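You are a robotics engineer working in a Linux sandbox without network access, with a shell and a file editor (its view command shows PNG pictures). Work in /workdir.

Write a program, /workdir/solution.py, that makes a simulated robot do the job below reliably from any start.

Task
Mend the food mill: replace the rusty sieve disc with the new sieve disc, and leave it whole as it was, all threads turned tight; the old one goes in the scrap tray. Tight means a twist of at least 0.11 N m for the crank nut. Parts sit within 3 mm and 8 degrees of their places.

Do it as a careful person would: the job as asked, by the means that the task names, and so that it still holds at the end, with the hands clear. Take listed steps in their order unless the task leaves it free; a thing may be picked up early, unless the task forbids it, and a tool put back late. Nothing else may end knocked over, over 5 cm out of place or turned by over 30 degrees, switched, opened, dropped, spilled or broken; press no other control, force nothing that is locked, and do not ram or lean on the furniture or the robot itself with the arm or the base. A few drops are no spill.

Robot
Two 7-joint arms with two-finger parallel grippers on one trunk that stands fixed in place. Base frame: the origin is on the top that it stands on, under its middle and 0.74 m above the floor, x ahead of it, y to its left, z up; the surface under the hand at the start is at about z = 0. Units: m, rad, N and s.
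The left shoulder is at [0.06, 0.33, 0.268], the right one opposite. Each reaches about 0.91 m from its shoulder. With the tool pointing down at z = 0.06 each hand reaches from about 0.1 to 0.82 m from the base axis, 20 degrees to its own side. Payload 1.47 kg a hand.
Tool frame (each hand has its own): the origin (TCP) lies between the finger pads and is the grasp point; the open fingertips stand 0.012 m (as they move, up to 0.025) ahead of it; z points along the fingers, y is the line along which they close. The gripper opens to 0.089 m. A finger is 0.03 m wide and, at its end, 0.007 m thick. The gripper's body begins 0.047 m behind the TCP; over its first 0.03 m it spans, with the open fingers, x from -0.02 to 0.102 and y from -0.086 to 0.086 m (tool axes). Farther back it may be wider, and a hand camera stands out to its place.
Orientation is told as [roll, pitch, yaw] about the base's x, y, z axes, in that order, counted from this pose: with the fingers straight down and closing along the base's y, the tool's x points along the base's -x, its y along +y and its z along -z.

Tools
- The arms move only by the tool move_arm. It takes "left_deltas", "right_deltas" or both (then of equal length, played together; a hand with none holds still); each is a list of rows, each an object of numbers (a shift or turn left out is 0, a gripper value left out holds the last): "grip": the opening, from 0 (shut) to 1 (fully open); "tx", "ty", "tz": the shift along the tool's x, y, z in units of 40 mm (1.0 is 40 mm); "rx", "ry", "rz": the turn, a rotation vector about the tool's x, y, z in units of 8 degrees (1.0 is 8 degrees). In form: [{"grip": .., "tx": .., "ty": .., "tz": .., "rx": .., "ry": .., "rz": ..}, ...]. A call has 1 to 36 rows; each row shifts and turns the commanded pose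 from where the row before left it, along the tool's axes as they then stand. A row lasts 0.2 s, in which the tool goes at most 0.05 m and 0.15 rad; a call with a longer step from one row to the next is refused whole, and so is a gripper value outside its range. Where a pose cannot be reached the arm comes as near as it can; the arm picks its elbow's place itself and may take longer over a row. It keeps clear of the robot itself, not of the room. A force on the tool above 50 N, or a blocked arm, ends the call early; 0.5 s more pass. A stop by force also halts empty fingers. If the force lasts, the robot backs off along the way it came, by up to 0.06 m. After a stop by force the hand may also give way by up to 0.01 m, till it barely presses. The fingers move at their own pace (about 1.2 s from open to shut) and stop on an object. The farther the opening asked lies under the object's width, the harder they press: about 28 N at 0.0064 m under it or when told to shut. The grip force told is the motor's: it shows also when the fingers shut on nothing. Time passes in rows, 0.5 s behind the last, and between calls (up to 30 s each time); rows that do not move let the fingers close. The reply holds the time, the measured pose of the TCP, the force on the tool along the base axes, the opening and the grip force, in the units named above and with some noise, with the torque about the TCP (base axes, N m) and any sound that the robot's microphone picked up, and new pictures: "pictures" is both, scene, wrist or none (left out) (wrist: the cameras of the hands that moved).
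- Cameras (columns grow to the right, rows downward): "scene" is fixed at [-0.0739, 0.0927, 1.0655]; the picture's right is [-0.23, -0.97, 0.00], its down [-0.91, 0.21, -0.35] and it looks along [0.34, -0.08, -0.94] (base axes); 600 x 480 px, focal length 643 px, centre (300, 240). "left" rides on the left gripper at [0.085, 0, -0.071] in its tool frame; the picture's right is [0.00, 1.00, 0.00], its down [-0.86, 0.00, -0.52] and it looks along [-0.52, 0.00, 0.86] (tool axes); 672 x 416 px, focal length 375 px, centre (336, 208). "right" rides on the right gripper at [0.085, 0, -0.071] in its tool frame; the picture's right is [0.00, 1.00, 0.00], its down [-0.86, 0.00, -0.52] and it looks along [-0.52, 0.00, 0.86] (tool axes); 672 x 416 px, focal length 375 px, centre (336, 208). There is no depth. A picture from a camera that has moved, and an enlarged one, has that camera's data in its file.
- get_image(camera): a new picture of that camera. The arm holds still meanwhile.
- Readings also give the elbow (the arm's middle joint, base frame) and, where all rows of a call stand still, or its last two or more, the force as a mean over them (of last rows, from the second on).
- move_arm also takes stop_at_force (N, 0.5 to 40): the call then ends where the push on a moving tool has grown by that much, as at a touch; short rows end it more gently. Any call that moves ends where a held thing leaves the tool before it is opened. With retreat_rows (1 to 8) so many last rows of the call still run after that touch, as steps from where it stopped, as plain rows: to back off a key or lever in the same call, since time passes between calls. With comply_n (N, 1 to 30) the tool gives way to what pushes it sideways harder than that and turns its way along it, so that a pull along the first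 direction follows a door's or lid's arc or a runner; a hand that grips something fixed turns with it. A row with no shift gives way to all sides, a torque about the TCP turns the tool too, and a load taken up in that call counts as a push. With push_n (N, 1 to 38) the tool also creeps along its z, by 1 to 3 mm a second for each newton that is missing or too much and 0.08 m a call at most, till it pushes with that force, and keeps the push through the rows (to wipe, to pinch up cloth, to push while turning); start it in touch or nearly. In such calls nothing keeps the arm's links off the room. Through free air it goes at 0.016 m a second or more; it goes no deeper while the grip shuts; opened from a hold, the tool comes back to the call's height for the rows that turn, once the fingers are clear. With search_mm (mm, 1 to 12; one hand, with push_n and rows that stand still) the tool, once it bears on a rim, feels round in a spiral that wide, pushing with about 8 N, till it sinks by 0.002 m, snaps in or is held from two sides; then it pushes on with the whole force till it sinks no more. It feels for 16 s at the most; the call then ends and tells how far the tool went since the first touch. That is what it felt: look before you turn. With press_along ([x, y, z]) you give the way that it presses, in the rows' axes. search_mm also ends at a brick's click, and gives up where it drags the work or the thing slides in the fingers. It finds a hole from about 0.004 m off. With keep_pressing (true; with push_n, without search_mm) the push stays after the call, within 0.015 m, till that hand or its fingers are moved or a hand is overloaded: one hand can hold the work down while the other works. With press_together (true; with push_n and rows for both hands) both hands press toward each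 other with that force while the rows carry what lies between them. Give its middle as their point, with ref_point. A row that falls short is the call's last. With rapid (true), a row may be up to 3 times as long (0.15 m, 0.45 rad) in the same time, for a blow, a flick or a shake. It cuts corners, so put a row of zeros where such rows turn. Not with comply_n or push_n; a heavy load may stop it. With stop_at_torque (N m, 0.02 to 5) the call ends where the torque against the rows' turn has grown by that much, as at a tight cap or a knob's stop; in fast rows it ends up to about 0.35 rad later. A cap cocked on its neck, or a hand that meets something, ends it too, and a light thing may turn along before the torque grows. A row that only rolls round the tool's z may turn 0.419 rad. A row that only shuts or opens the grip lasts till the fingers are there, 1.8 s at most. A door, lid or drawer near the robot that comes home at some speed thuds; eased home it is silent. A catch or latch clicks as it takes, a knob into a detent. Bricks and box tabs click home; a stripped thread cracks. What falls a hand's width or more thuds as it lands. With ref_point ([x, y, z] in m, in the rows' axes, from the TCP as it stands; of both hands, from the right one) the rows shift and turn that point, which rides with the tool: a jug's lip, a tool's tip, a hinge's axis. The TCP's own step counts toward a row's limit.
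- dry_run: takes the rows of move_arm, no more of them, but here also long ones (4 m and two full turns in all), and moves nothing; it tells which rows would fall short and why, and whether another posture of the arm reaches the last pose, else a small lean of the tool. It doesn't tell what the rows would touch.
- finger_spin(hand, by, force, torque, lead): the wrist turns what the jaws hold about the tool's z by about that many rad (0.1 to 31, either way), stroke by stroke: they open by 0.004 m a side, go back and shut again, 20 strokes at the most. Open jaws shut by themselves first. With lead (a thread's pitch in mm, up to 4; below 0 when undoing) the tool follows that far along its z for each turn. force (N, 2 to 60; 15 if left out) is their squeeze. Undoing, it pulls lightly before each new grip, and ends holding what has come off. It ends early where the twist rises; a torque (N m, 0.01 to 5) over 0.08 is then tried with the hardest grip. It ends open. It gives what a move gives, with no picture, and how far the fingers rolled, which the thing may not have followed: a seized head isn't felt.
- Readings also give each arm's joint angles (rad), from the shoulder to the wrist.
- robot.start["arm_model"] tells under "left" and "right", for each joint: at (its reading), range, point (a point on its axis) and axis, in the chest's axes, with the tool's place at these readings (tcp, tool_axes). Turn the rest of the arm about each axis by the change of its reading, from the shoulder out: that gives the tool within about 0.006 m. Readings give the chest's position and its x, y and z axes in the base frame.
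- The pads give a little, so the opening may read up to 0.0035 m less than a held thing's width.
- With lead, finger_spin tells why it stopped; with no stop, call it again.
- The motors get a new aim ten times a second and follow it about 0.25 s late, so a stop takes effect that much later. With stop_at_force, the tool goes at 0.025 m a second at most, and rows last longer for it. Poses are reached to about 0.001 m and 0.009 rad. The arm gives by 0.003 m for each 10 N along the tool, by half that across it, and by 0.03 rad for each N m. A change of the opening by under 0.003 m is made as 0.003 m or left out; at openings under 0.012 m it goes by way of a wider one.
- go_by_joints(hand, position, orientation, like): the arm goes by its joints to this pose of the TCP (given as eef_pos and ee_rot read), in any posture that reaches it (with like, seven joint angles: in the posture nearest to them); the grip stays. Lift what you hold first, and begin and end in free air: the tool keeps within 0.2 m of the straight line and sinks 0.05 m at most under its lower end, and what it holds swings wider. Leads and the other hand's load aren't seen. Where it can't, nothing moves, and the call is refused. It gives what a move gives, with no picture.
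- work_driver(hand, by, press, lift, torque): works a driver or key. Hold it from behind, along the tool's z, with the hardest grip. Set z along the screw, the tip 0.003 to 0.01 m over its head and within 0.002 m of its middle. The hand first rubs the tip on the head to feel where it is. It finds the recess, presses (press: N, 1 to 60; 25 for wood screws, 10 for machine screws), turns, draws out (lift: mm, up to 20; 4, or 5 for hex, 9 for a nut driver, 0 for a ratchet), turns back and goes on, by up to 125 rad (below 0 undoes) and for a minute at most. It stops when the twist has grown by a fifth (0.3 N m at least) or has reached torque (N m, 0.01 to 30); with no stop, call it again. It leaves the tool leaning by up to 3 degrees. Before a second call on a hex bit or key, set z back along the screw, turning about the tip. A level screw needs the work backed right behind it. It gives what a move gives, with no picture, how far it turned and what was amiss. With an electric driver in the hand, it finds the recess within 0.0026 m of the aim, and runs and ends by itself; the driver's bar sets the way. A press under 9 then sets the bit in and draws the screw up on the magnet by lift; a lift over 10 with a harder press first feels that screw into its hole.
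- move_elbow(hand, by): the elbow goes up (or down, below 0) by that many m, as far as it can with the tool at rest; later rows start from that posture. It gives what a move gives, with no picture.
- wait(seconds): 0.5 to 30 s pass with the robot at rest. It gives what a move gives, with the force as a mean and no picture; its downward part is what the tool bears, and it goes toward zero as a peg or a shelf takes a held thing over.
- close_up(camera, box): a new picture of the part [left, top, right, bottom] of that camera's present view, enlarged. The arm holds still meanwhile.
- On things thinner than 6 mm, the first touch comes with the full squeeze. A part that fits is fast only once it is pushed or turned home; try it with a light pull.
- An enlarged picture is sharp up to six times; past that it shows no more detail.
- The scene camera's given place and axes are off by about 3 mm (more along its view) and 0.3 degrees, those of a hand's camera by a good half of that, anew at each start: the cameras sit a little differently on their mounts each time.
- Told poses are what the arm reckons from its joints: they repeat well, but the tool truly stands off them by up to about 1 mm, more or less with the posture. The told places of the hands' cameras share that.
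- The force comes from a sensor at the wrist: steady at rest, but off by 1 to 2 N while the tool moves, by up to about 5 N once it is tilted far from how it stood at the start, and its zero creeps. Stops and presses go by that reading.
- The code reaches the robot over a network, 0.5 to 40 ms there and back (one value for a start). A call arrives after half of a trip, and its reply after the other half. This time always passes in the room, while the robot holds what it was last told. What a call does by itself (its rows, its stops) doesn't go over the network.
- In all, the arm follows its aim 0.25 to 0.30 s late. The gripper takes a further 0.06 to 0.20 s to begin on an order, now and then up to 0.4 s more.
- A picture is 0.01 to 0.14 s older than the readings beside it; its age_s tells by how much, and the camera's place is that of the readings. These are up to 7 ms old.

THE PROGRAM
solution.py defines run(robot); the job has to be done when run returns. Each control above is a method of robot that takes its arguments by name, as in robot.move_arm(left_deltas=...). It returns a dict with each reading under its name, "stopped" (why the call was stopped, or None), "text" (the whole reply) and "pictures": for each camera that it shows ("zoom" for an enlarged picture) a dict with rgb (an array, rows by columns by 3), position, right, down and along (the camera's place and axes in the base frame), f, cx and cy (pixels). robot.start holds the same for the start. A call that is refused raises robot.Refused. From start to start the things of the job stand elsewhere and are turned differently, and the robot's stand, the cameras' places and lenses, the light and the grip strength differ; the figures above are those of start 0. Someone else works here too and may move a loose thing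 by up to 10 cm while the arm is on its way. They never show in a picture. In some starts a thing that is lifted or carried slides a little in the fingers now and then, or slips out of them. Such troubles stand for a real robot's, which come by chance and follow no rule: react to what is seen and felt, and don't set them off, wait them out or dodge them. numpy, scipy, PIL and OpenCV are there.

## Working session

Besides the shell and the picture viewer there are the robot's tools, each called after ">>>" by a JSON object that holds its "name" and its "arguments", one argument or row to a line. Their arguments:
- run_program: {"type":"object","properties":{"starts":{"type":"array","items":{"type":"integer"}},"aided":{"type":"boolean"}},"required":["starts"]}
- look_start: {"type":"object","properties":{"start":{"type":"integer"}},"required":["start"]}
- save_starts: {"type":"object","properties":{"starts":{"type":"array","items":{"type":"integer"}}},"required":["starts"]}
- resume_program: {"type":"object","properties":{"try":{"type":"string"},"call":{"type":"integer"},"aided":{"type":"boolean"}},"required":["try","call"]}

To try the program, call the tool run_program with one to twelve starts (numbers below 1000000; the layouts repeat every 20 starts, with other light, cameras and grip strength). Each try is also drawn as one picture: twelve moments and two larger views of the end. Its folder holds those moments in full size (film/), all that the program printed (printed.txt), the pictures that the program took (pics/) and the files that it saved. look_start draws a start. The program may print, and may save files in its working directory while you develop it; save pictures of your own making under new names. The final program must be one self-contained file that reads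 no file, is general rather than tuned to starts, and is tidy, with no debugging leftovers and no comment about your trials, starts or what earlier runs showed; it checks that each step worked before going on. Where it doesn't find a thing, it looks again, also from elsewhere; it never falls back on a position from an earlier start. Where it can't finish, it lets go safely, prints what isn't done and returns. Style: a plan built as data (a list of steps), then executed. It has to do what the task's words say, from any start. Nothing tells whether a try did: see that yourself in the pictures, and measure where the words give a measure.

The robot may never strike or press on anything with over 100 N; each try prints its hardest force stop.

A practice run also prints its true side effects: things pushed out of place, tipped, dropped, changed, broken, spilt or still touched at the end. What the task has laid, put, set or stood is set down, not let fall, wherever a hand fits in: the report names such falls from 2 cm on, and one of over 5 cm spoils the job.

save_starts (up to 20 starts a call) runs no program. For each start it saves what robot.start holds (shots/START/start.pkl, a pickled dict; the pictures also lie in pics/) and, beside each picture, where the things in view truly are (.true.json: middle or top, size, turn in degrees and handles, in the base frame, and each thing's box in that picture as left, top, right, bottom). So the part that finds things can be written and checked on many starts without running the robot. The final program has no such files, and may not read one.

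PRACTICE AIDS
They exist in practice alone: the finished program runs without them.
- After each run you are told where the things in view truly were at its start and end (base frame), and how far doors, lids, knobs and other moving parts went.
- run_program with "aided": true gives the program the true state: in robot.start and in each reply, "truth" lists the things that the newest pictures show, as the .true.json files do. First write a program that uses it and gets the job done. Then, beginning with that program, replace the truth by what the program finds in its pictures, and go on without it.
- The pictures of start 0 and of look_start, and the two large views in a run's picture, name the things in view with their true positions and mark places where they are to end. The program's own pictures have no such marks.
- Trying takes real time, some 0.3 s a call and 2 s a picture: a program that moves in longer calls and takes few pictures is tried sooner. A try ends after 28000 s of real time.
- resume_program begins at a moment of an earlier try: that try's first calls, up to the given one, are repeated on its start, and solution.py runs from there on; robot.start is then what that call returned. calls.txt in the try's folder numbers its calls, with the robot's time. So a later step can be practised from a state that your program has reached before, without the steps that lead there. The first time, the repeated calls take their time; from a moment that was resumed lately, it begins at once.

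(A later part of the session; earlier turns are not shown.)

```bash
cd /workdir && cat src/a_head.py src/b_shape.py src/c_things.py
```

```text
"""Mends the food mill: takes it apart, swaps the sieve disc and builds it up again.

Everything is found in the pictures of the hand cameras, by fitting edge models of the things.
Units are m, rad, N and s; places are in the robot's base frame. A hand's frame has its origin
at the TCP and the base's axes when the fingers point down: z runs from the fingers to the wrist,
y is the line along which they close, and the camera stands out towards -x.
"""
import copy
import re
from contextlib import suppress
from dataclasses import dataclass, field, replace
from functools import cache, cached_property
from itertools import chain

import cv2
import numpy as np
from scipy.spatial import ConvexHull
from scipy.spatial.transform import Rotation

UP = np.array([0.0, 0.0, 1.0])


class Trouble(Exception):
    """Something did not go as planned; the step may be tried again."""


# ---------------------------------------------------------------- geometry

def wrap(angle, period=2 * np.pi):
    return (angle + period / 2) % period - period / 2


def heading(angle):
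    return np.array([np.cos(angle), np.sin(angle), 0.0])


def turned(vector):
    return Rotation.from_rotvec(vector).as_matrix()


def at_height(point, z):
    return np.array([point[0], point[1], z])


def apart(a, b):
    """Distance of two places as seen from above."""
    return float(np.hypot(a[0] - b[0], a[1] - b[1]))


def ring(radius, z, count, x=0.0):
    angles = (np.arange(count) + 0.5) * 2 * np.pi / count
    return np.c_[x + radius * np.cos(angles), radius * np.sin(angles), np.full(count, z)]


def lattice(low, high, step):
    """Points that fill a box, at most step apart."""
    axes = [np.linspace(a, b, int(np.ceil(abs(b - a) / step)) + 1) for a, b in zip(low, high)]
    return np.stack(np.meshgrid(*axes), -1).reshape(-1, 3)


def spread_out(points, count):
    """The indices of so many of the points, each as far as can be from those before it."""
    chosen, gaps = [], np.full(len(points), np.inf)
    for _ in range(count):
        chosen.append(gaps.argmax())
        gaps = np.minimum(gaps, np.linalg.norm(points - points[chosen[-1]], axis=1))
    return chosen


@dataclass
class Pose:
    p: np.ndarray = field(default_factory=lambda: np.zeros(3))
    R: np.ndarray = field(default_factory=lambda: np.eye(3))

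    @staticmethod
    def at(point, yaw=0.0, pitch=0.0):
        return Pose(np.array(point, float), turned(yaw * UP) @ turned([0, pitch, 0]))

    def __matmul__(self, other):
        return Pose(self.p + self.R @ other.p, self.R @ other.R)

    def inverse(self):
        return Pose(-self.R.T @ self.p, self.R.T)

    def apply(self, points):
        return np.asarray(points) @ self.R.T + self.p

    def raised(self, by):
        return Pose(self.p + by * UP, self.R)

    def backed(self, by):
        """Shifted along its own z."""
        return Pose(self.p + by * self.R[:, 2], self.R)

    def nudged(self, step, pivot):
        """Shifted by step[:3] and turned by step[3:] (outer axes) about a point of its own."""
        R = turned(step[3:]) @ self.R
        return Pose(self.apply(pivot) + step[:3] - R @ pivot, R)

    def angle_to(self, other):
        return float(np.arccos(np.clip((np.trace(self.R.T @ other.R) - 1) / 2, -1, 1)))

    @property
    def yaw(self):
        return float(np.arctan2(self.R[1, 0] - self.R[0, 1], self.R[0, 0] + self.R[1, 1]))

    @property
    def lean(self):
        """The turn that is left without the yaw, as a rotation vector."""
        return Rotation.from_matrix(turned(-self.yaw * UP) @ self.R).as_rotvec()

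    @property
    def tilt(self):
        return float(np.arccos(np.clip(self.R[2, 2], -1, 1)))


# ---------------------------------------------------------------- shapes

class Shape:
    """The edges of a thing, in its own frame, and the solids that may hide edges."""

    def __init__(self, middle=(0, 0, 0)):
        self.middle = np.array(middle, float)
        self.points, self.tangents = np.zeros((0, 3)), np.zeros((0, 3))
        self.tubes, self.solids = [], []

    @cached_property
    def underside(self):
        """The further edges that show from below."""
        return Shape()

    def edge(self, points, tangents):
        self.points = np.vstack([self.points, points])
        self.tangents = np.vstack([self.tangents, tangents])

    def circle(self, radius, z, count, x=0.0):
        self.edge(ring(radius, z, count, x), np.cross(UP, ring(1.0, 0.0, count)))

    def line(self, a, b, count):
        a, b = np.array(a, float), np.array(b, float)
        self.edge(a + np.linspace(0.12, 0.88, count)[:, None] * (b - a),
                  np.tile((b - a) / np.linalg.norm(b - a), (count, 1)))

    def square(self, half, z, count):
        corners = ring(half * np.sqrt(2), z, 4)
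        for k in range(4):
            self.line(corners[k - 1], corners[k], count)

    def tube(self, radius, a, b, count):
        """A round rod from a to b, of which the outline is seen."""
        self.tubes.append((radius, np.array(a, float), np.array(b, float), count))

    def cylinder(self, radius, z0, z1, x=0.0):
        self.solids.append(lambda p: (np.hypot(p[..., 0] - x, p[..., 1]) < radius) & (p[..., 2] > z0) & (p[..., 2] < z1))

    def box(self, low, high, frame=Pose()):
        def inside(p):
            p = frame.inverse().apply(p)
            return np.all((p > low) & (p < high), axis=-1)
        self.solids.append(inside)

    def outline(self, pose, eye):
        """Edge points and their tangents in the thing's own frame, as seen from eye."""
        eye = pose.inverse().apply(eye)
        sides = [self, self.underside] if eye[2] < 0 else [self]
        points, tangents = [side.points for side in sides], [side.tangents for side in sides]
        for radius, a, b, count in self.tubes:
            axis = (b - a) / np.linalg.norm(b - a)
            out = (eye - a) - axis * ((eye - a) @ axis)
            distance = np.linalg.norm(out)
            if distance < 2 * radius:
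                continue
            out, c = out / distance, radius / distance
            for side in (-1, 1):
                offset = radius * (c * out + side * np.sqrt(1 - c * c) * np.cross(axis, out))
                points.append(a + offset + np.linspace(0.08, 0.92, count)[:, None] * (b - a))
                tangents.append(np.tile(axis, (count, 1)))
        return np.vstack(points), np.vstack(tangents)

    def hides(self, pose, points, eye):
        """Which of the points this thing, standing at pose, hides from the eye."""
        back = pose.inverse()
        points, eye = back.apply(points), back.apply(eye)
        rays = eye - points
        rays /= np.linalg.norm(rays, axis=1, keepdims=True)
        steps = np.r_[np.arange(0.0012, 0.02, 0.0008), np.arange(0.02, 0.17, 0.0025)]
        probes = points[:, None] + steps[None, :, None] * rays[:, None]
        hidden = np.zeros(len(points), bool)
        for inside in self.solids:
            hidden |= inside(probes).any(axis=1)
        return hidden

    @cached_property
    def filling(self):
        """Points inside the thing, 3 mm apart and in no order."""
        edges = np.vstack([self.points, self.underside.points])
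        grid = lattice(edges.min(axis=0) - 0.003, edges.max(axis=0) + 0.003, 0.0015)
        grid = grid[np.any([inside(grid) for inside in self.solids], axis=0)]
        return np.random.default_rng(0).permutation(grid[np.unique(np.floor(grid / 0.003), axis=0, return_index=True)[1]])

    @cached_property
    def cloud(self):
        return np.vstack([self.points, self.underside.points, self.filling])

    @cached_property
    def aspects(self):
        """Directions all round, each with 48 of the edge points (from the middle) and tangents that show from there."""
        heights, angles = np.linspace(-0.995, 0.995, 160), 2.4 * np.arange(160)
        directions = np.c_[np.sqrt(1 - heights ** 2)[:, None] * np.c_[np.cos(angles), np.sin(angles)], heights]
        edges = []
        for eye in self.middle + 0.3 * directions:
            points, tangents = self.outline(Pose(), eye)
            shown = np.flatnonzero(~self.hides(Pose(), points, eye))
            shown = shown[spread_out(np.cross(points[shown], (eye - self.middle)), 48)]
            edges.append(np.vstack([points[shown] - self.middle, tangents[shown]]))
        return directions.astype(np.float32), np.array(edges, np.float32)


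# ---------------------------------------------------------------- the things of the job
# Each has its origin on its axis, level with its underside. The mill's handle points along its -x.

RIM_Z, RIM_RADIUS, POST_TOP, PITCH = 0.0922, 0.0919, 0.119, 0.00125
MILL_FEET = [0.099 * heading(angle) + 0.008 * UP for angle in np.radians([90, 210, 330])]
HANDLE_BOX = (-0.207, -0.012, 0.07), (-0.095, 0.012, 0.093)
TRAY_FLOOR = 0.004
ROBOT_FEET = [(0.06, 0.33), (0.06, -0.33), (0.0, 0.0)]
PADS = np.array([0, 0, -0.019])     # where the pads meet a part, in the hand's frame


def wall_radius(z):
    return np.interp(z, (0.032, RIM_Z), (0.061, 0.0877))


def in_bowl(points, margin):
    """Which of the points, counted from the foot of the mill's axis, lie in or over its bowl."""
    return (points[..., 2] > 0.03) & (np.hypot(points[..., 0], points[..., 1]) < wall_radius(points[..., 2]) + margin)


def rim_shape():
    shape = Shape((0, 0, RIM_Z))
    shape.solids.append(lambda p: (np.abs(np.hypot(p[..., 0], p[..., 1]) - wall_radius(p[..., 2]) - 0.002) < 0.002)
                        & (np.abs(p[..., 2] - 0.06) < 0.031))
    shape.circle(RIM_RADIUS, RIM_Z, 110)
    shape.circle(0.0867, RIM_Z, 110)
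    shape.cylinder(0.004, 0.03, POST_TOP)
    return shape


def handle_shape():
    shape = Shape((0, 0, RIM_Z))
    shape.tube(0.011, (-0.115, 0, 0.0815), (-0.198, 0, 0.0815), 16)
    for y in (-0.01, 0.01):
        shape.line((-0.093, y, 0.0833), (-0.111, y, 0.0833), 4)
    return shape


def mill_cloud():
    """Points all over the empty mill."""
    bowl = [ring(radius, np.interp(radius, (0.061, 0.0877), (0.032, RIM_Z)), 300) for radius in np.arange(0.054, 0.092, 0.0015)]
    feet = [foot + lattice((-0.008, -0.008, 0), (0.008, 0.008, 0), 0.002) for foot in MILL_FEET]
    legs = [np.linspace(foot, at_height(0.65 * foot, 0.04), 20) + offset for foot in MILL_FEET for offset in ring(0.002, 0.0, 6)]
    bar = lattice((-0.054, -0.006, 0.032), (0.054, 0.006, 0.032), 0.002)
    post = lattice((-0.005, -0.005, 0.032), (0.005, 0.005, POST_TOP), 0.002)
    return np.vstack([*bowl, *feet, *legs, bar, post, lattice(*HANDLE_BOX, 0.003)])


def tray_shape():
    shape = Shape((0, 0, 0.02))
    shape.square(0.0798, 0.02, 24)
    shape.square(0.0772, 0.02, 16)
    shape.underside.square(0.0798, 0.0, 4)
    shape.box((-0.078, -0.078, 0.0), (0.078, 0.078, TRAY_FLOOR))
    return shape


def disc_shape():
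    shape = Shape((0, 0, 0.008))
    shape.circle(0.059, 0.0034, 90)
    shape.circle(0.0109, 0.0036, 16)
    shape.circle(0.0109, 0.02, 24)
    shape.circle(0.0044, 0.02, 12)
    shape.tube(0.0109, (0, 0, 0.0036), (0, 0, 0.02), 4)
    shape.underside.circle(0.059, 0.0, 90)
    shape.underside.circle(0.0045, 0.0, 12)
    shape.cylinder(0.0585, 0.0003, 0.0031)
    shape.cylinder(0.0106, 0.0003, 0.0197)
    return shape


def paddle_shape():
    shape = Shape((0, 0, 0.03))
    shape.circle(0.015, 0.0171, 20)
    shape.circle(0.015, 0.0256, 30)
    shape.tube(0.015, (0, 0, 0.0171), (0, 0, 0.0256), 3)
    shape.tube(0.01095, (0, 0, 0.0256), (0, 0, 0.0577), 10)
    shape.circle(0.01095, 0.0577, 24)
    shape.square(0.0073, 0.0577, 5)
    shape.square(0.0073, 0.0681, 9)
    shape.circle(0.00443, 0.0681, 12)
    for corner in ring(0.0073 * np.sqrt(2), 0.0577, 4):
        shape.line(corner, at_height(corner, 0.0681), 3)
    shape.cylinder(0.0146, 0.0171, 0.0253)
    shape.cylinder(0.0106, 0.025, 0.0574)
    shape.box((-0.007, -0.007, 0.057), (0.007, 0.007, 0.0678))
    for k in range(3):
        blade = Pose.at((0, 0, 0.0128), k * 2 * np.pi / 3) @ Pose(R=turned([0.748, 0, 0]))
        corners = blade.apply([(0.0143, -0.0074, 0), (0.0513, -0.0175, 0), (0.0513, 0.0159, 0), (0.0143, 0.0153, 0)])
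        for a, b, count in zip(corners, corners[1:], (12, 9, 12)):
            shape.line(a, b, count)
        shape.box((0.0143, -0.007, -0.0006), (0.05, 0.014, 0.0006), blade)
    return shape


def crank_shape():
    shape = Shape((0.03, 0, 0.01))
    shape.circle(0.0163, 0.0014, 30)
    shape.circle(0.0164, 0.014, 44)
    shape.tube(0.0164, (0, 0, 0.0014), (0, 0, 0.014), 4)
    shape.square(0.008, 0.014, 8)
    shape.underside.square(0.008, 0.0, 8)
    for y in (-0.008, 0.008):
        shape.line((0.012, y, 0.004), (0.068, y, 0.004), 14)
        shape.underside.line((0.012, y, 0.0), (0.073, y, 0.0), 14)
    shape.underside.line((0.0735, -0.008, 0.0), (0.0735, 0.008, 0.0), 5)
    shape.tube(0.0128, (0.066, 0, 0.02), (0.066, 0, 0.03), 4)
    shape.circle(0.0114, 0.0327, 14, x=0.066)
    shape.cylinder(0.0159, 0.0017, 0.0137)
    shape.cylinder(0.0118, 0.016, 0.0305, x=0.066)
    shape.cylinder(0.0065, 0.0003, 0.017, x=0.066)
    shape.box((0, -0.0077, 0.0003), (0.073, 0.0077, 0.0037))
    return shape


def nut_shape():
    shape = Shape((0, 0, 0.0085))
    shape.circle(0.0143, 0.017, 40)
    shape.circle(0.0143, 0.0036, 24)
    shape.circle(0.0043, 0.016, 10)
    shape.circle(0.0053, 0.017, 10)
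    shape.tube(0.0146, (0, 0, 0.0036), (0, 0, 0.017), 5)
    shape.circle(0.012, 0.0, 24)
    shape.tube(0.012, (0, 0, 0.0), (0, 0, 0.0036), 2)
    shape.underside.circle(0.0043, 0.0, 12)
    shape.cylinder(0.0135, 0.004, 0.0157)
    shape.cylinder(0.0115, 0.0004, 0.004)
    return shape


@dataclass
class Hold:
    """A way to hold a part."""
    pose: Pose              # the part's, in the hand's frame
    width: float            # between the fingers
    cost: float
    spread: float = 0.018   # how much wider they are opened
    slant: float = 0.0      # by how much the part is out of line until they shut

    @property
    def opening(self):
        return self.width + self.spread

    def grasp(self, pose):
        """The hand's pose for taking the part that has this pose."""
        return pose @ (Pose(PADS) @ Pose(R=turned([self.slant, 0, 0])) @ Pose(-PADS) @ self.pose if self.slant else self.pose).inverse()


def grips_round(centre, width, count=42):
    """Grips, as (centre, line of closing, width), from all sides across an upright cylinder."""
    return [(np.array(centre), heading(angle), width) for angle in np.linspace(0.5 * np.pi, 2.5 * np.pi, count, endpoint=False)]


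def grips_on_faces(centres, width):
    return [(np.array(centre), side * UP, width) for centre in centres for side in (-1, 1)]


def holds_by(grips, swings, shifts, cost=0.0):
    """The holds that come of swinging a part about the line of closing and shifting it between the pads."""
    holds, easiest_up = [], turned([0, -0.28, 0]) @ UP      # the hand can lean farther with its camera upward
    for centre, closing, width in grips:
        back = heading(0) if closing[2] else UP
        for swing in swings:
            R = turned([0, swing, 0]) @ np.array([np.cross(closing, back), closing, back])
            beyond_righting = max(0.0, np.arccos(np.clip(R[:, 2] @ easiest_up, -1, 1)) - 0.8)
            holds += [Hold(Pose(PADS + shift - R @ centre, R), width,
                           cost + 0.5 * Pose(R=R).tilt + 1.5 * beyond_righting + 15 * np.linalg.norm(shift)) for shift in shifts]
    return holds


def rim_pinches():
    """Holds for a disc that stands on its hub, where the hand cannot come in level."""
    holds = holds_by(grips_on_faces(ring(0.048, 0.0018, 24), 0.003), np.radians(np.arange(7.5, 360, 15)), [-0.003 * UP], 1.0)
    return [replace(hold, slant=slant, cost=hold.cost + 3 * abs(slant) - 2)
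            for hold in holds if hold.pose.p[2] < -0.0695 for slant in (-0.92, -0.84, -0.76, 0.76, 0.84, 0.92)]


@dataclass(eq=False)
class Thing:
    name: str
    shape: Shape
    radius: float           # round the shape's middle
    fill: float             # the share of that circle that it covers
    colour: str
    patch: np.ndarray       # points on it that have that colour
    least: float            # the quality from which on a fit counts
    period: float = 0.0     # the turn after which it looks the same; 0 if it is round
    grips: list = ()        # those that it is fitted with
    other_grips: list = ()
    other_holds: list = ()
    seat_z: float = 0.0     # its underside's height in the mill
    entry_z: float = POST_TOP   # that height where it begins to slide on
    play: float = 0.0012    # how far it may be off there
    least_fallen: float = 0.28  # like least, for the evidence of how it has fallen

    @cached_property
    def true_holds(self):
        return holds_by(self.grips, (0, -0.17, 0.17), [np.zeros(3)])

    @cached_property
    def all_holds(self):
        swings = np.radians(np.arange(0, 360, 12))
        shifts = [np.array([x, 0, z]) for x in (0, -0.008, 0.008) + (-0.013, 0.013) * (self.radius < 0.052) for z in (0, -0.003, 0.006)]
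        grips = self.grips[::2] if len(self.grips) > 2 else self.grips
        return [*holds_by(grips, swings, shifts), *holds_by(self.other_grips, swings, shifts, 0.3), *self.other_holds]

    def is_held_true(self, pose):
        """Whether it can be fitted with this pose in the hand's frame."""
        return pose.tilt < 0.3 and bool(np.all(np.abs(pose.apply(self.grips[0][0]) - PADS) < (0.012, 0.004, 0.012)))


RIM, HANDLE, MILL_CLOUD = rim_shape(), handle_shape(), mill_cloud()
TRAY = Thing('scrap tray', tray_shape(), 0.11, 0.65, 'yellow', tray_shape().points[::2] * [0.99, 0.99, 1], 0.5, np.pi / 2)
OLD_DISC, NEW_DISC = (Thing(name, disc_shape(), 0.06, 0.9, colour, ring(0.045, 0.0035, 40), least, 0.0,
                            grips_round((0, 0, 0.013), 0.0215), grips_on_faces(ring(0.048, 0.0018, 24), 0.003), rim_pinches(),
                            seat_z=0.032, least_fallen=least - 0.06)
                      for name, colour, least in (('rusty sieve disc', 'rust', 0.38), ('new sieve disc', 'grey', 0.5)))
PADDLE = Thing('paddle', paddle_shape(), 0.055, 0.25, 'any', ring(0.006, 0.068, 8), 0.42, 2 * np.pi,
               grips_round((0, 0, 0.045), 0.0218), seat_z=0.036, entry_z=POST_TOP - 0.018)
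CRANK = Thing('crank', crank_shape(), 0.05, 0.25, 'red', ring(0.005, 0.03, 8, x=0.066), 0.52, 2 * np.pi,
              grips_round((0, 0, 0.009), 0.0329, 2),
              grips_round((0, 0, 0.009), 0.0329, 18) + grips_round((0.066, 0, 0.025), 0.0252, 18)
              + grips_round((0.035, 0, 0.002), 0.016, 2) + grips_round((0.045, 0, 0.002), 0.016, 2) + grips_on_faces([(0, 0, 0.007)], 0.014) + grips_on_faces([(0.035, 0, 0.002)], 0.004),
              seat_z=0.094, entry_z=0.104, play=0.0006)
NUT = Thing('crank nut', nut_shape(), 0.017, 0.8, 'black', ring(0.01, 0.017, 12), 0.4, 0.0,
            grips_round((0, 0, 0.0085), 0.0287), grips_on_faces([(0, 0, 0.0085)], 0.017), seat_z=0.1087, least_fallen=0.14)
STACK = (NEW_DISC, PADDLE, CRANK, NUT)
```

```bash
cd /workdir && cat src/d_view.py src/e_find.py
```

```text
# ---------------------------------------------------------------- pictures

COLOURS = {     # by the tint: the logarithms of red over green, of blue over green, and of green over the table's
    'any': lambda r, b, g: np.isfinite(g),
    'red': lambda r, b, g: r > 0.5,
    'yellow': lambda r, b, g: (b < -0.4) & (r < 0.4),
    'rust': lambda r, b, g: (r > 0.12) & (r - b > 0.3),
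    'grey': lambda r, b, g: (np.abs(r) < 0.2) & (r - b < 0.3),
    'black': lambda r, b, g: (np.abs(r) < 0.22) & (g < 0),
}
DOUBT_WEIGHT, PAINT = 0.6, 4.7


def finger_reach(opening):
    """How far the fingertips stand ahead of the TCP."""
    return float(np.interp(opening, [0, 0.02, 0.033, 0.05, 0.07, 0.089], [0.0246, 0.0256, 0.025, 0.0231, 0.019, 0.0126]))


def finger_boxes(opening):
    """Boxes, by two corners in the hand's frame, that enclose the fingers."""
    tip, inner = -finger_reach(opening) - 0.0015, opening / 2 - 0.0005
    boxes = [(0.0165, 0.0095, 0.0, 0.022), (0.0175, 0.016, 0.02, 0.045), (0.0185, 0.033, 0.04, 0.058), (0.0185, 0.06, 0.056, 0.075)]
    return [((-half, side * inner, tip + z0), (half, side * (inner + thick), tip + z1)) for side in (1, -1) for half, thick, z0, z1 in boxes]


def sample(image, x, y, nearest=False):
    """The image's values at these columns and rows; zero outside."""
    count, width = x.size, 1024
    maps = np.full((2, count // width + 1, width), -9, np.float32)
    maps.reshape(2, -1)[:, :count] = np.clip(x, -9, 9000).ravel(), np.clip(y, -9, 9000).ravel()
    values = cv2.remap(image, maps[0], maps[1], cv2.INTER_NEAREST if nearest else cv2.INTER_LINEAR)
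    return values.reshape((-1,) + image.shape[2:])[:count].reshape(x.shape + image.shape[2:])


class View:
    """A picture with its camera. mount is the camera's true place in the frame of its told one."""

    def __init__(self, picture, hand_pose, opening, mount, palette=None):
        rgb = np.asarray(picture['rgb'], np.float32)
        axes = np.array([picture['right'], picture['down'], picture['along']], float).T
        self.told = Pose(np.array(picture['position'], float), Rotation.from_matrix(axes).as_matrix())
        self.camera, self.hand_pose = self.told @ mount, hand_pose
        self.f, self.centre = picture['f'], np.array([picture['cx'], picture['cy']]) - 0.5
        self.tone = cv2.GaussianBlur(np.log(rgb + 25), (0, 0), 0.8)
        red, green, blue = cv2.split(np.log(cv2.GaussianBlur(rgb, (0, 0), 1.2) + 10))
        self.tint = np.dstack([red - green, blue - green, green])
        self.free = np.ones(rgb.shape[:2], np.uint8)
        for box in finger_boxes(opening):
            self.blank(hand_pose, box)
        self.free[:3] = self.free[-3:] = self.free[:, :3] = self.free[:, -3:] = 0
        grey, table = self.palette = palette or self.own_palette()
        self.table = np.linalg.norm(self.tint[..., :2] - table[:2], axis=-1) < 0.45 * np.linalg.norm(table[:2] - grey)
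        self.tint -= np.r_[grey, table[2]].astype(np.float32)
        self._fields = {}

    def blank(self, frame, box):
        corners = self.project(frame.apply(lattice(*box, 1.0)))
        cv2.fillConvexPoly(self.free, cv2.convexHull(corners.astype(np.int32)), 0)

    def in_hand_frame(self):
        view = copy.copy(self)
        view.camera = self.hand_pose.inverse() @ self.camera
        return view

    def kept_to(self, ground, mill):
        """The view without the mill's handle and without all that is not on this ground: the floor, and tall things."""
        rows, columns = np.indices(self.free.shape)
        rays = np.dstack([columns - self.centre[0], rows - self.centre[1], np.full(rows.shape, self.f)]) @ self.camera.R.T
        view = copy.copy(self)
        view.free, view._fields = self.free * ground(self.camera.p + rays * self.camera.p[2] / np.maximum(-rays[..., 2:], 1.0)), {}
        view.blank(mill, HANDLE_BOX)
        return view

    def silhouetting(self, part):
        """The view with all that is unlike the part painted over."""
        view = copy.copy(self)
        view.tone = self.tone + self.doubt(part)[..., None] * (PAINT - self.tone)
        view._fields = {(part, 0.0): self.doubt(part)}
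        return view

    def without(self, others):
        """The view without the edges that the other (shape, pose) account for."""
        view, field = copy.copy(self), self.edge_field().copy()
        for shape, pose in others:
            points, tangents = self.edges(shape, pose, others)
            for a, b in zip(*(self.project(pose.apply(points + way * tangents)).round().astype(int) for way in (-0.003, 0.003))):
                cv2.line(field, a.tolist(), b.tolist(), (0, 0), 4)
        view._fields = {0.0: field}
        return view

    def project(self, points):
        local = self.camera.inverse().apply(points)
        return self.centre + self.f * local[..., :2] / np.maximum(local[..., 2:], 0.005)

    def pixel_size(self, point):
        return float(np.linalg.norm(point - self.camera.p)) / self.f

    def at(self, image, points):
        pixels = self.project(points)
        return sample(image, pixels[..., 0], pixels[..., 1], nearest=True)

    def sees(self, points):
        return self.at(self.free, points) > 0

    def own_palette(self):
        """The tint of the fingers, which are grey, and the commonest other one: from high above the table, the table's."""
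        grey = np.median(self.tint[cv2.erode(1 - self.free, np.ones((25, 25), np.uint8)) > 0][:, :2], axis=0)
        tints = self.tint[self.free > 0][::7]
        tints = tints[np.linalg.norm(tints[:, :2] - grey, axis=1) > 0.18]
        if len(tints) < 500:
            raise Trouble('the table is not in view')
        counts, r, b = np.histogram2d(*tints.T[:2], bins=24, range=[(-1.2, 1.2)] * 2)
        i, j = np.unravel_index(counts.argmax(), counts.shape)
        return grey, np.median(tints[np.linalg.norm(tints[:, :2] - (r[i] + 0.05, b[j] + 0.05), axis=1) < 0.15], axis=0)

    def shows_table(self, points):
        return self.at(self.free * self.table, points) > 0

    def open_to(self, points, others):
        """Which of the points are in view and not hidden by one of the other (shape, pose)."""
        keep = self.sees(points)
        for shape, pose in others:
            if keep.any():
                keep[keep] = ~shape.hides(pose, points[keep], self.camera.p)
        return keep

    def shows(self, colour, points, others=()):
        """Of the points that can be seen, the share that has this colour."""
        if not COLOURS[colour](*self.at(self.tint, points).T).any():
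            return 0.0
        tints = self.at(self.tint, points[self.open_to(points, others)])
        return float(COLOURS[colour](*tints.T).sum() / max(len(tints), 4))

    def edge_field(self, blur=0.0):
        """Per pixel, the edge's direction as a doubled angle, with a length of 0 to 1 for its clearness."""
        if blur not in self._fields:
            if blur:
                self._fields[blur] = cv2.GaussianBlur(self.edge_field(), (0, 0), blur) * float(np.hypot(1, blur / 1.5))
            else:
                gx, gy = (cv2.Sobel(self.tone, cv2.CV_32F, *order) / 8 for order in ((1, 0), (0, 1)))
                xx, yy, xy = (gx * gx).sum(2), (gy * gy).sum(2), (gx * gy).sum(2)
                weight = self.free / (xx + yy + 0.06 ** 2)
                self._fields[blur] = np.dstack([(xx - yy) * weight, 2 * xy * weight]).astype(np.float32)
        return self._fields[blur]

    def doubt(self, part, blur=0.0):
        """Per pixel, from 0 to 1: how unlike this part it looks."""
        if (part, blur) not in self._fields:
            r, b, g = cv2.split(self.tint)
            if blur:
                doubt = cv2.GaussianBlur(self.doubt(part), (0, 0), blur)
            elif part.colour == 'black':
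                doubt = np.clip(np.interp(r - b, (-0.2, -0.1, 0.04, 0.1), (1, 0, 0, 1)) + np.interp(g, (-0.3, 0.0), (0, 1)), 0, 1)
            else:
                doubt = self.table | COLOURS['yellow'](r, b, g) & (g > 0.2)
            self._fields[part, blur] = (doubt * self.free).astype(np.float32)
        return self._fields[part, blur]

    def normals(self, points, tangents):
        pixels = self.project(points)
        along = self.project(points + 1e-4 * tangents) - pixels
        along /= np.linalg.norm(along, axis=-1, keepdims=True) + 1e-9
        return pixels, np.stack([-along[..., 1], along[..., 0]], -1)

    def edges(self, shape, pose, others=(), in_view=True):
        """The shape's edge points and tangents (own frame) that neither it nor the other (shape, pose) hide."""
        points, tangents = shape.outline(pose, self.camera.p)
        keep = self.sees(pose.apply(points)) if in_view else np.ones(len(points), bool)
        for other, where in [(shape, pose), *others]:
            keep[keep] = ~other.hides(where, pose.apply(points[keep]), self.camera.p)
        return points[keep], tangents[keep]

    def agreement(self, points, tangents, shifts=np.zeros((1, 3)), blur=0.0):
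        """For each shift, the sum of how well the picture's edges lie along the given ones (up to 1 each)."""
        _, n = self.normals(points, tangents)
        doubled = np.c_[n[:, 0] ** 2 - n[:, 1] ** 2, 2 * n[:, 0] * n[:, 1]].astype(np.float32).ravel()
        local = self.camera.inverse().apply(points).astype(np.float32)
        shifts = (shifts @ self.camera.R).astype(np.float32)
        sums = []
        for chunk in np.array_split(shifts, len(shifts) // 2000 + 1):
            x, y, z = (local[None, :, k] + chunk[:, None, k] for k in range(3))
            scale = np.float32(self.f) / np.maximum(z, np.float32(0.005))
            found = sample(self.edge_field(blur), x * scale + float(self.centre[0]), y * scale + float(self.centre[1]))
            sums.append(found.reshape(len(chunk), -1) @ doubled)
        return np.concatenate(sums)

    def likelihoods(self, part, middles, turns, blur):
        """For many poses at once, given by the part's middle and a rotation matrix each: mean agreement less mean doubt."""
        def pixels(x, y):
            return float(self.f) * x + float(self.centre[0]), float(self.f) * y + float(self.centre[1])

        (directions, edges), inner = part.shape.aspects, (part.shape.filling[:20] - part.shape.middle).astype(np.float32)
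        middles, turns = self.camera.inverse().apply(middles).astype(np.float32), (self.camera.R.T @ turns).astype(np.float32)
        means = []
        for chunk in np.array_split(np.arange(len(middles)), len(middles) // 2000 + 1):
            aspect = (-np.einsum('ni,nij->nj', middles[chunk], turns[chunk]) @ directions.T).argmax(axis=1)
            points, tangents = np.split(turns[chunk] @ edges[aspect].transpose(0, 2, 1), 2, axis=2)
            points += middles[chunk, :, None]
            x, y = (points[:, k] / np.maximum(points[:, 2], np.float32(0.005)) for k in (0, 1))
            dx, dy = tangents[:, 0] - x * tangents[:, 2], tangents[:, 1] - y * tangents[:, 2]
            found = sample(self.edge_field(blur), *pixels(x, y))
            agreement = (found[..., 0] * (dy * dy - dx * dx) - found[..., 1] * 2 * dx * dy) / (dx * dx + dy * dy + 1e-6)
            points = turns[chunk] @ inner.T + middles[chunk, :, None]
            doubt = sample(self.doubt(part, blur), *pixels(*(points[:, k] / np.maximum(points[:, 2], np.float32(0.005)) for k in (0, 1))))
            means.append(agreement.mean(axis=1) - DOUBT_WEIGHT * doubt.mean(axis=1))
        return np.concatenate(means)

    def pull(self, points, tangents, reach):
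        """Where the picture's edges within reach (pixels) pull these points to: targets, normals, weights."""
        pixels, normals = self.normals(points, tangents)
        offsets = np.arange(-round(2 * reach) - 2, round(2 * reach) + 3) / 2
        across = pixels[:, None] + offsets[None, :, None] * normals[:, None]
        side = np.c_[normals[:, 1], -normals[:, 0]][:, None]
        profile = sum(sample(self.tone, *np.moveaxis(across + k * side, -1, 0)) for k in (-2, -1, 0, 1, 2)) / 5
        slope = np.linalg.norm(profile[:, 2:] - profile[:, :-2], axis=2)
        before, middle, after = slope[:, :-2], slope[:, 1:-1], slope[:, 2:]
        merit = np.sqrt(middle) * ((middle >= before) & (middle > after)) * np.exp(-(offsets[2:-2] / reach) ** 2)
        best = np.arange(len(pixels)), merit.argmax(axis=1)
        bend = np.minimum((before - 2 * middle + after)[best], -1e-6)
        offset = offsets[2:-2][best[1]] + np.clip(0.5 * (before - after)[best] / bend, -0.5, 0.5) / 2
        clearness = (merit[best] > 0) * middle[best] ** 2 / (middle[best] ** 2 + 0.05 ** 2)
        return pixels + offset[:, None] * normals, normals, np.sqrt(clearness / (1 + (2 * offset / reach) ** 2)) / 2

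    def misfit(self, points, pull):
        targets, normals, weights = pull
        return ((self.project(points) - targets) * normals).sum(1) * weights


# ---------------------------------------------------------------- fitting shapes to pictures

FLAT = np.array([0.005, 0.005, 0, 0, 0, 0.1])       # slack of x, y, z and the turns for a thing that stands


def quality(views, shape, pose, others=()):
    """How well the pictures show the shape's edges, from 0 to 1; a shape that is mostly out of view counts less."""
    total, count = 0.0, 0
    for view in views:
        points, tangents = view.edges(shape, pose, others)
        total += view.agreement(pose.apply(points), tangents @ pose.R.T)[0]
        count += len(points)
    return float(total / max(count, 0.2 * len(shape.points), 16))


def search(views, shape, guesses, span, others=()):
    """Slides each guessed pose over a grid (span: half its sides); gives the best place of each, best first."""
    span = np.array(span, float)
    pixel = min(view.pixel_size(guesses[0].apply(shape.middle)) for view in views)
    places = 40000 / len(guesses) if span.max() > 0.05 else 600
    step = max(1.6 * pixel, 2 * (np.prod(span[span > 0]) / places) ** (1 / np.count_nonzero(span)))
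    shifts = np.stack(np.meshgrid(*[np.arange(-round(s / step), round(s / step) + 1) * step for s in span]), -1).reshape(-1, 3)
    found = []
    for pose in guesses:
        scores, count = 0.0, 1
        for view in views:
            points, tangents = view.edges(shape, pose, others, in_view=False)
            blur = round(step / view.pixel_size(pose.apply(shape.middle))) / 2
            scores = scores + view.agreement(pose.apply(points), tangents @ pose.R.T, shifts, blur)
            count += len(points)
        found.append((scores.max() / count, Pose(pose.p + shifts[scores.argmax()], pose.R)))
    return [pose for _, pose in sorted(found, key=lambda item: -item[0])]


def gauss_newton(misfit, state, slack):
    """One step for the state, whose parts may stray from zero by about slack (0: fixed)."""
    free = np.flatnonzero(slack)
    base = misfit(state)
    columns = np.array([(misfit(state + 1e-5 * np.eye(len(state))[k]) - base) / 1e-5 for k in free]).T
    prior = 1 / np.asarray(slack, float)[free] ** 2
    state = state.copy()
< truncated lines 270-275 >
...e near guess that lays the shape's edges on those of the views."""
    state = np.zeros(6)
    for turn, reach in enumerate((4, 3, 2, 2, 1.5, 1.5)):
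        pose = guess.nudged(state, shape.middle)
        if turn % 3 == 0:
            edges = [(view, *view.edges(shape, pose, others)) for view in views]
        pulls = [(view, points, view.pull(pose.apply(points), tangents @ pose.R.T, reach))
                 for view, points, tangents in edges if len(points) >= 10]
        if not pulls:
            break
        state = gauss_newton(lambda trial: np.concatenate([view.misfit(guess.nudged(trial, shape.middle).apply(points), pull)
                                                           for view, points, pull in pulls]), state, slack)
    return guess.nudged(state, shape.middle)


def locate(views, shape, guesses, span, slack, others=()):
    """Searches round the guesses and refines the best few; gives the best quality with its pose."""
    chosen = []
    for pose in search(views, shape, guesses, span, others):
        if len(chosen) < 4 or len(chosen) < 6 and all(pose.angle_to(other) > 0.3 for other in chosen):
            chosen.append(pose)
    fits = [refine(views, shape, pose, slack, others) for pose in chosen]
    return max(((quality(views, shape, pose, others), pose) for pose in fits), key=lambda item: item[0])


def calibrate(views, centre):
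    """From views of the rim with the hand turned different ways: the camera's mount and the rim's centre."""
    def rim_for(state):
        for view in views:
            view.camera = view.told @ Pose(state[:3], turned(state[3:6]))
        return Pose(centre + np.r_[state[6:], 0])

    def misfit(state):
        rim = rim_for(state)
        return np.concatenate([view.misfit(rim.apply(points), pull) for view, points, pull in pulls])

    rims = [locate([view], RIM, [Pose(centre)], (0.008, 0.008, 0.006), (0.005, 0.005, 0.005, 0.01, 0.01, 0))[1] for view in views]
    state = np.zeros(8)
    for reach in (2, 3, 3, 2, 2, 1.5, 1.5):
        pulls = []
        for view, rim in zip(views, rims):
            points, tangents = view.edges(RIM, rim)
            pulls.append((view, points, view.pull(rim.apply(points), tangents @ rim.R.T, reach)))
        state = gauss_newton(misfit, state, [0.003] * 3 + [0.004] * 3 + [0.01] * 2)
        rims = [rim_for(state)] * len(views)
    return Pose(state[:3], turned(state[3:6])), rims[0].p


# ---------------------------------------------------------------- finding the things

def find_rim(views, near, span, others=(), depth=0.0):
    """The foot of the mill's axis, within span of near; depth is the doubt about the camera's height."""
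    score, pose = locate(views, RIM, [Pose(near)], (span, span, depth), (0.01, 0.01, depth, 0, 0, 0), others)
    note('rim', score, pose.p)  #D
    return at_height(pose.p, 0.0) if score > 0.5 else None


def find_handle(views, centre, others=()):
    """The yaw of the mill that stands at centre, from its red handle."""
    spine = np.linspace((-0.12, 0, 0.09), (-0.195, 0, 0.09), 16)
    guesses = [Pose.at(centre, yaw) for yaw in np.radians(np.arange(0, 360, 0.75))]
    guesses = [pose for pose in guesses if any(view.shows('red', pose.apply(spine), others) > 0.8 for view in views)]
    if not guesses:
        return None
    pose = refine(views, HANDLE, max(guesses, key=lambda guess: quality(views, HANDLE, guess, others)), (0, 0, 0, 0, 0, 0.1), others)
    note('handle', quality(views, HANDLE, pose, others), np.degrees(pose.yaw))  #D
    return pose.yaw if quality(views, HANDLE, pose, others) > 0.5 else None


def blots(view, thing, near, span):
    """Places round near where something of about the thing's size lies on the bare table, likeliest first."""
    cell = 0.004
    steps = np.arange(-span - thing.radius - 0.03, span + thing.radius + 0.03, cell)
    grid = np.stack(np.meshgrid(near[0] + steps, near[1] + steps, [thing.shape.middle[2]]), -1)[:, :, 0]
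    table = view.shows_table(grid).astype(np.float32)
    cover = view.sees(grid) - table
    reach = int((thing.radius + 0.022) / cell)
    radii = cell * np.hypot(*np.mgrid[-reach:reach + 1, -reach:reach + 1])
    inner, outer = radii < thing.radius, (radii > thing.radius + 0.006) & (radii < thing.radius + 0.022)
    fill, spill, bare = (cv2.filter2D(image, -1, kernel / kernel.sum(), borderType=cv2.BORDER_CONSTANT)
                         for image, kernel in ((cover, inner), (cover, outer), (table, outer)))
    score = cv2.GaussianBlur((fill - spill) / thing.fill, (0, 0), max(1.0, 0.2 * thing.radius / cell))
    peaks = (score >= cv2.dilate(score, np.ones((9, 9)))) & (score > 0.25) & (bare > 0.25)
    peaks &= np.linalg.norm(grid[..., :2] - near[:2], axis=-1) < span
    for foot in ROBOT_FEET:
        peaks &= np.linalg.norm(grid[..., :2] - foot, axis=-1) > 0.09
    return grid[peaks][np.argsort(-score[peaks])][:5]


def yaws_of(thing, step=0.2):
    return np.linspace(0, thing.period, max(1, int(thing.period / step)), endpoint=False)


def about_middle(thing, middle, R):
    return Pose(middle - R @ thing.shape.middle, R)


def find_standing(view, thing, near, span, others=(), expected=None):
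    """The quality and the pose of a thing that stands where it is expected, or on the table within span of near."""
    slack = FLAT * [1, 1, 1, 1, 1, thing.period > 0]
    fits = []
    if expected is not None:
        guesses = [expected.nudged(np.r_[np.zeros(5), yaw], thing.shape.middle) for yaw in ((-0.2, 0, 0.2) if thing.period else (0,))]
        fits.append(locate([view], thing.shape, guesses, (0.012, 0.012, 0), slack, others))
    if not fits or fits[0][0] < thing.least + 0.15:
        reach = max(0.012, 0.4 * thing.radius)
        for middle in blots(view, thing, near, span):
            guesses = [about_middle(thing, middle, turned(yaw * UP)) for yaw in yaws_of(thing)]
            fits.append(locate([view], thing.shape, guesses, (reach, reach, 0), slack, others))
    note('standing', thing.name, [(round(s, 2), p.p.round(3), view.shows(thing.colour, p.apply(thing.patch), others)) for s, p in fits])  #D
    fits = [(score, pose) for score, pose in fits if score > thing.least and view.shows(thing.colour, pose.apply(thing.patch), others) > 0.45]
    return max(fits, key=lambda item: item[0], default=(0, None))


def find_near(views, part, expected, others=(), loose=False):
    """The part's pose at about the expected place, or None. A loose part may also be higher, lower or tipped."""
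    slack = FLAT * [1, 1, 1, 1, 1, part.period > 0] + np.array([0, 0, 0.003, 0.03, 0.1, 0]) * loose
    pitches = (0, 0.12, 0.24, 0.36) if loose and part is CRANK else (expected.lean[1],)
    fits = []
    for turns in (np.arange(-2, 3) * 0.06, yaws_of(part, 0.1)) if part.period else ([0.0],):
        if not fits or fits[0][0] < part.least + 0.1:
            guesses = [Pose.at(expected.p, expected.yaw + turn, pitch) for pitch in pitches for turn in turns]
            fits.append(locate(views, part.shape, guesses, (0.006, 0.006, 0.004 * loose), slack, others))
    score, pose = max(fits, key=lambda fit: fit[0])
    note('near', part.name, score, pose.p * 1e3, np.degrees(pose.yaw), np.degrees(pose.lean), len(fits))  #D
    return pose if score > part.least else None


def find_held(view, part, hold):
    """The part's pose in the hand's frame: as it last was, rolled between the pads, or slid; None if it is not seen."""
    views, twist = [view.in_hand_frame()], 0.04 if part.period else 0
    pivot = hold.inverse().apply(PADS)

    def guesses(start, axis, step, count):
        return [start.nudged(np.r_[0, 0, 0, k * step * axis], pivot) for k in range(-count, count + 1)]

    rolls = guesses(hold, hold.R[:, 2], 0.05, 7 if part.period else 0)
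    best = locate(views, part.shape, rolls, (0.004, 0, 0), (0.003, 0.0005, 0.0005, 0.01, 0.04, twist))
    for count in (5, 18):
        if count == 5 or best[0] < part.least + 0.1:
            swings = [pose for roll in rolls[1::2] or rolls for pose in guesses(roll, np.array([0, 1, 0]), 0.09, count)]
            slid = locate(views, part.shape, swings, (0.012, 0, 0.014), (0.003, 0.0005, 0.003, 0.01, 0.06, twist))
            note('held', part.name, best[0], best[1].p * 1e3, np.degrees(best[1].lean), np.degrees(best[1].yaw - hold.yaw), '|', slid[0], slid[1].p * 1e3, np.degrees(slid[1].lean), np.degrees(slid[1].yaw - hold.yaw))  #D
            best = slid if slid[0] > best[0] + 0.04 + 0.1 * min(0.6, slid[1].angle_to(best[1])) else best
    return best[1] if best[0] > part.least else None


def coloured(views, part, points, mill, may_hide):
    """Those of the points at which the views show the part's colour, if the mill's bowl does not hide them."""
    def through_bowl(eye):
        crossings = [points + np.clip((z - points[:, 2:]) / (eye[2] - points[:, 2:]), 0, 1) * (eye - points) for z in (0.035, 0.06, RIM_Z)]
        inside = np.array([in_bowl(crossing - mill.p, 0.004) for crossing in crossings])
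        return inside.any(axis=0) & ~(inside.all(axis=0) & in_bowl(points - mill.p, 0.004))

    hidden = np.array([through_bowl(view.camera.p) for view in views])
    seen = np.array([view.sees(points) for view in views]) & ~hidden
    shown = seen & [COLOURS[part.colour](*view.at(view.tint, points).T) & (view.at(view.doubt(part), points) < 0.6) for view in views]
    return points[shown.sum(axis=0) >= np.maximum(2 - hidden.any(axis=0), seen.sum(axis=0) - may_hide)]


def unsteadiness(height):
    """How much it tells against a pose on the table that the part's middle is so high."""
    return 5 * np.maximum(0.0, height - 0.016)


def breed(views, part, anchors, on_table):
    """Tries the part in random attitudes with its colour at the anchors, and climbs from the best to a few good poses."""
    random, shape, count = np.random.default_rng(len(anchors)), part.shape, min(200000, 2000 * len(anchors))
    turns = Rotation.random(count, random_state=random).as_matrix()
    middles = random.choice(anchors, count) + random.uniform(-0.002, 0.002, (count, 3))
    middles += np.einsum('nij,nj->ni', turns, shape.middle - random.choice(part.patch, count))
    outermost = shape.cloud[ConvexHull(shape.cloud).vertices] - shape.middle
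    outermost = outermost[spread_out(outermost, 64)].astype(np.float32)

    def scores(middles, turns, spread):
        if on_table:
            middles[:, 2] = -(turns[:, 2].astype(np.float32) @ outermost.T).min(axis=1)
        found = [np.maximum(-0.1, view.likelihoods(part, middles, turns, round(spread / view.pixel_size(anchors[0])) / 2)) for view in views]
        return np.mean(found, axis=0) - on_table * 0.5 * unsteadiness(middles[:, 2])

    order = np.argsort(-scores(middles, turns, min(0.008, 0.25 * part.radius)))
    middles, turns = middles[order], turns[order]
    for spread, count in ((0.005, 3000), (0.004, 1500), (0.003, 800), (0.002, 400), (0.0015, 250), (0.001, 150), (0.001, 100)):
        steps = random.normal(0, 0.6 * spread, (count, 24, 6)) * (np.arange(24) > 0)[:, None]
        middles = (middles[:count, None] + steps[:len(middles), :, :3]).reshape(-1, 3)
        turns = turned(steps[:len(turns), :, 3:].reshape(-1, 3) / (0.7 * part.radius)) @ np.repeat(turns[:count], 24, axis=0)
        found = scores(middles, turns, spread).reshape(-1, 24)
        order = (24 * np.arange(len(found)) + found.argmax(axis=1))[np.argsort(-found.max(axis=1))]
        middles, turns = middles[order], turns[order]
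    poses = []
    for middle, R in zip(middles, turns):
        pose = about_middle(part, middle, R)
        if len(poses) < 8 and all(np.linalg.norm(pose.p - other.p) + 0.02 * np.linalg.norm((R - other.R)[:, 2 * (not part.period):]) > 0.006 for other in poses):
            poses.append(pose)
    return poses


def evidence(views, part, pose, others):
    """Like quality, but the part has to be well in view and what it covers has to look like it; also the count of edges."""
    inner, sums = pose.apply(part.shape.filling[:120]), np.zeros(5)
    for view in views:
        points, tangents = view.edges(part.shape, pose, in_view=False)
        points, tangents = pose.apply(points), tangents @ pose.R.T
        single = np.unique(view.project(points) // (0.003 / view.pixel_size(pose.p)), axis=0, return_index=True)[1]
        shown = single[view.open_to(points[single], others)]
        doubts = view.at(view.doubt(part), inner[view.open_to(inner, others)])
        sums += view.agreement(points[shown], tangents[shown])[0], len(shown), len(single), doubts.sum(), len(doubts)
    agreement, shown, whole, doubt, covered = sums
    return agreement / max(shown, 0.45 * whole, 16) - DOUBT_WEIGHT * doubt / max(covered, 1), shown


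def places_to_lie(part, near, span, mill):
    """Points that a fallen part may cover: those in the mill, and those on the table within span of near."""
    inside = lattice((-0.11, -0.11, 0.035), (0.11, 0.11, 0.14), 0.004)
    outside = at_height(near, 0.0) + lattice((-span, -span, 0.005), (span, span, min(0.06, 2 * part.radius)), 0.005)
    return mill.p + inside[in_bowl(inside, 0.015)], outside[~in_bowl(outside - mill.p, 0.005)]


def find_fallen(views, part, near, span, mill, others, room, guesses):
    """The evidence to spare and the part's pose, however it lies in the mill or on the table within span of near.

    room gives the distance to the table's edge, along which dark gaps look much like parts.
    """
    guesses = list(guesses)
    cleared = [view.without(others) for view in views + [view.silhouetting(part) for view in views if part is NUT]]
    for points, on_table in zip(places_to_lie(part, near, span, mill), (False, True)):
        anchors = coloured(views, part, points, mill, may_hide=not on_table)
        note('anchors', len(anchors))  #D
        guesses += breed(cleared[-len(views):], part, anchors, on_table) if len(anchors) else []

    def fit(guess):
        pose = refine(views, part.shape, guess, (0.003, 0.003, 0.002, 0.1, 0.1, 0.1), others)
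        cloud = pose.apply(part.shape.cloud)
        score, count = evidence(cleared, part, pose, others)
        if not in_bowl(cloud - mill.p, -0.004).any():
            middle = pose.apply(part.shape.middle)
            score -= unsteadiness(middle[2]) + 10 * max(0.0, cloud[:, 2].min() - 0.006) + 12 * max(0.0, 0.03 - room(middle))
        score -= 50 * max(0.0, -0.004 - cloud[:, 2].min()) + 0.06 * (pose.tilt > 2 and part is not NUT)
        note_fit(score, count, pose)  #D
        return (score - part.least_fallen) * count, score - part.least_fallen, pose

    fits = sorted(map(fit, guesses), key=lambda fit: -fit[0])
    if not part.period:     # its two faces look much alike
        fits += [fit(pose.nudged(np.r_[0, 0, 0, turn], part.shape.middle * (part is NUT))) for *_, pose in fits[:3] for turn in (np.zeros(3), np.pi * pose.R[:, 0])]
    _, spare, pose = max(fits, key=lambda fit: fit[0])
    note('fallen', part.name, note_fit(part.least_fallen))  #D
    return (spare, pose) if spare > 0 else (0, None)
```

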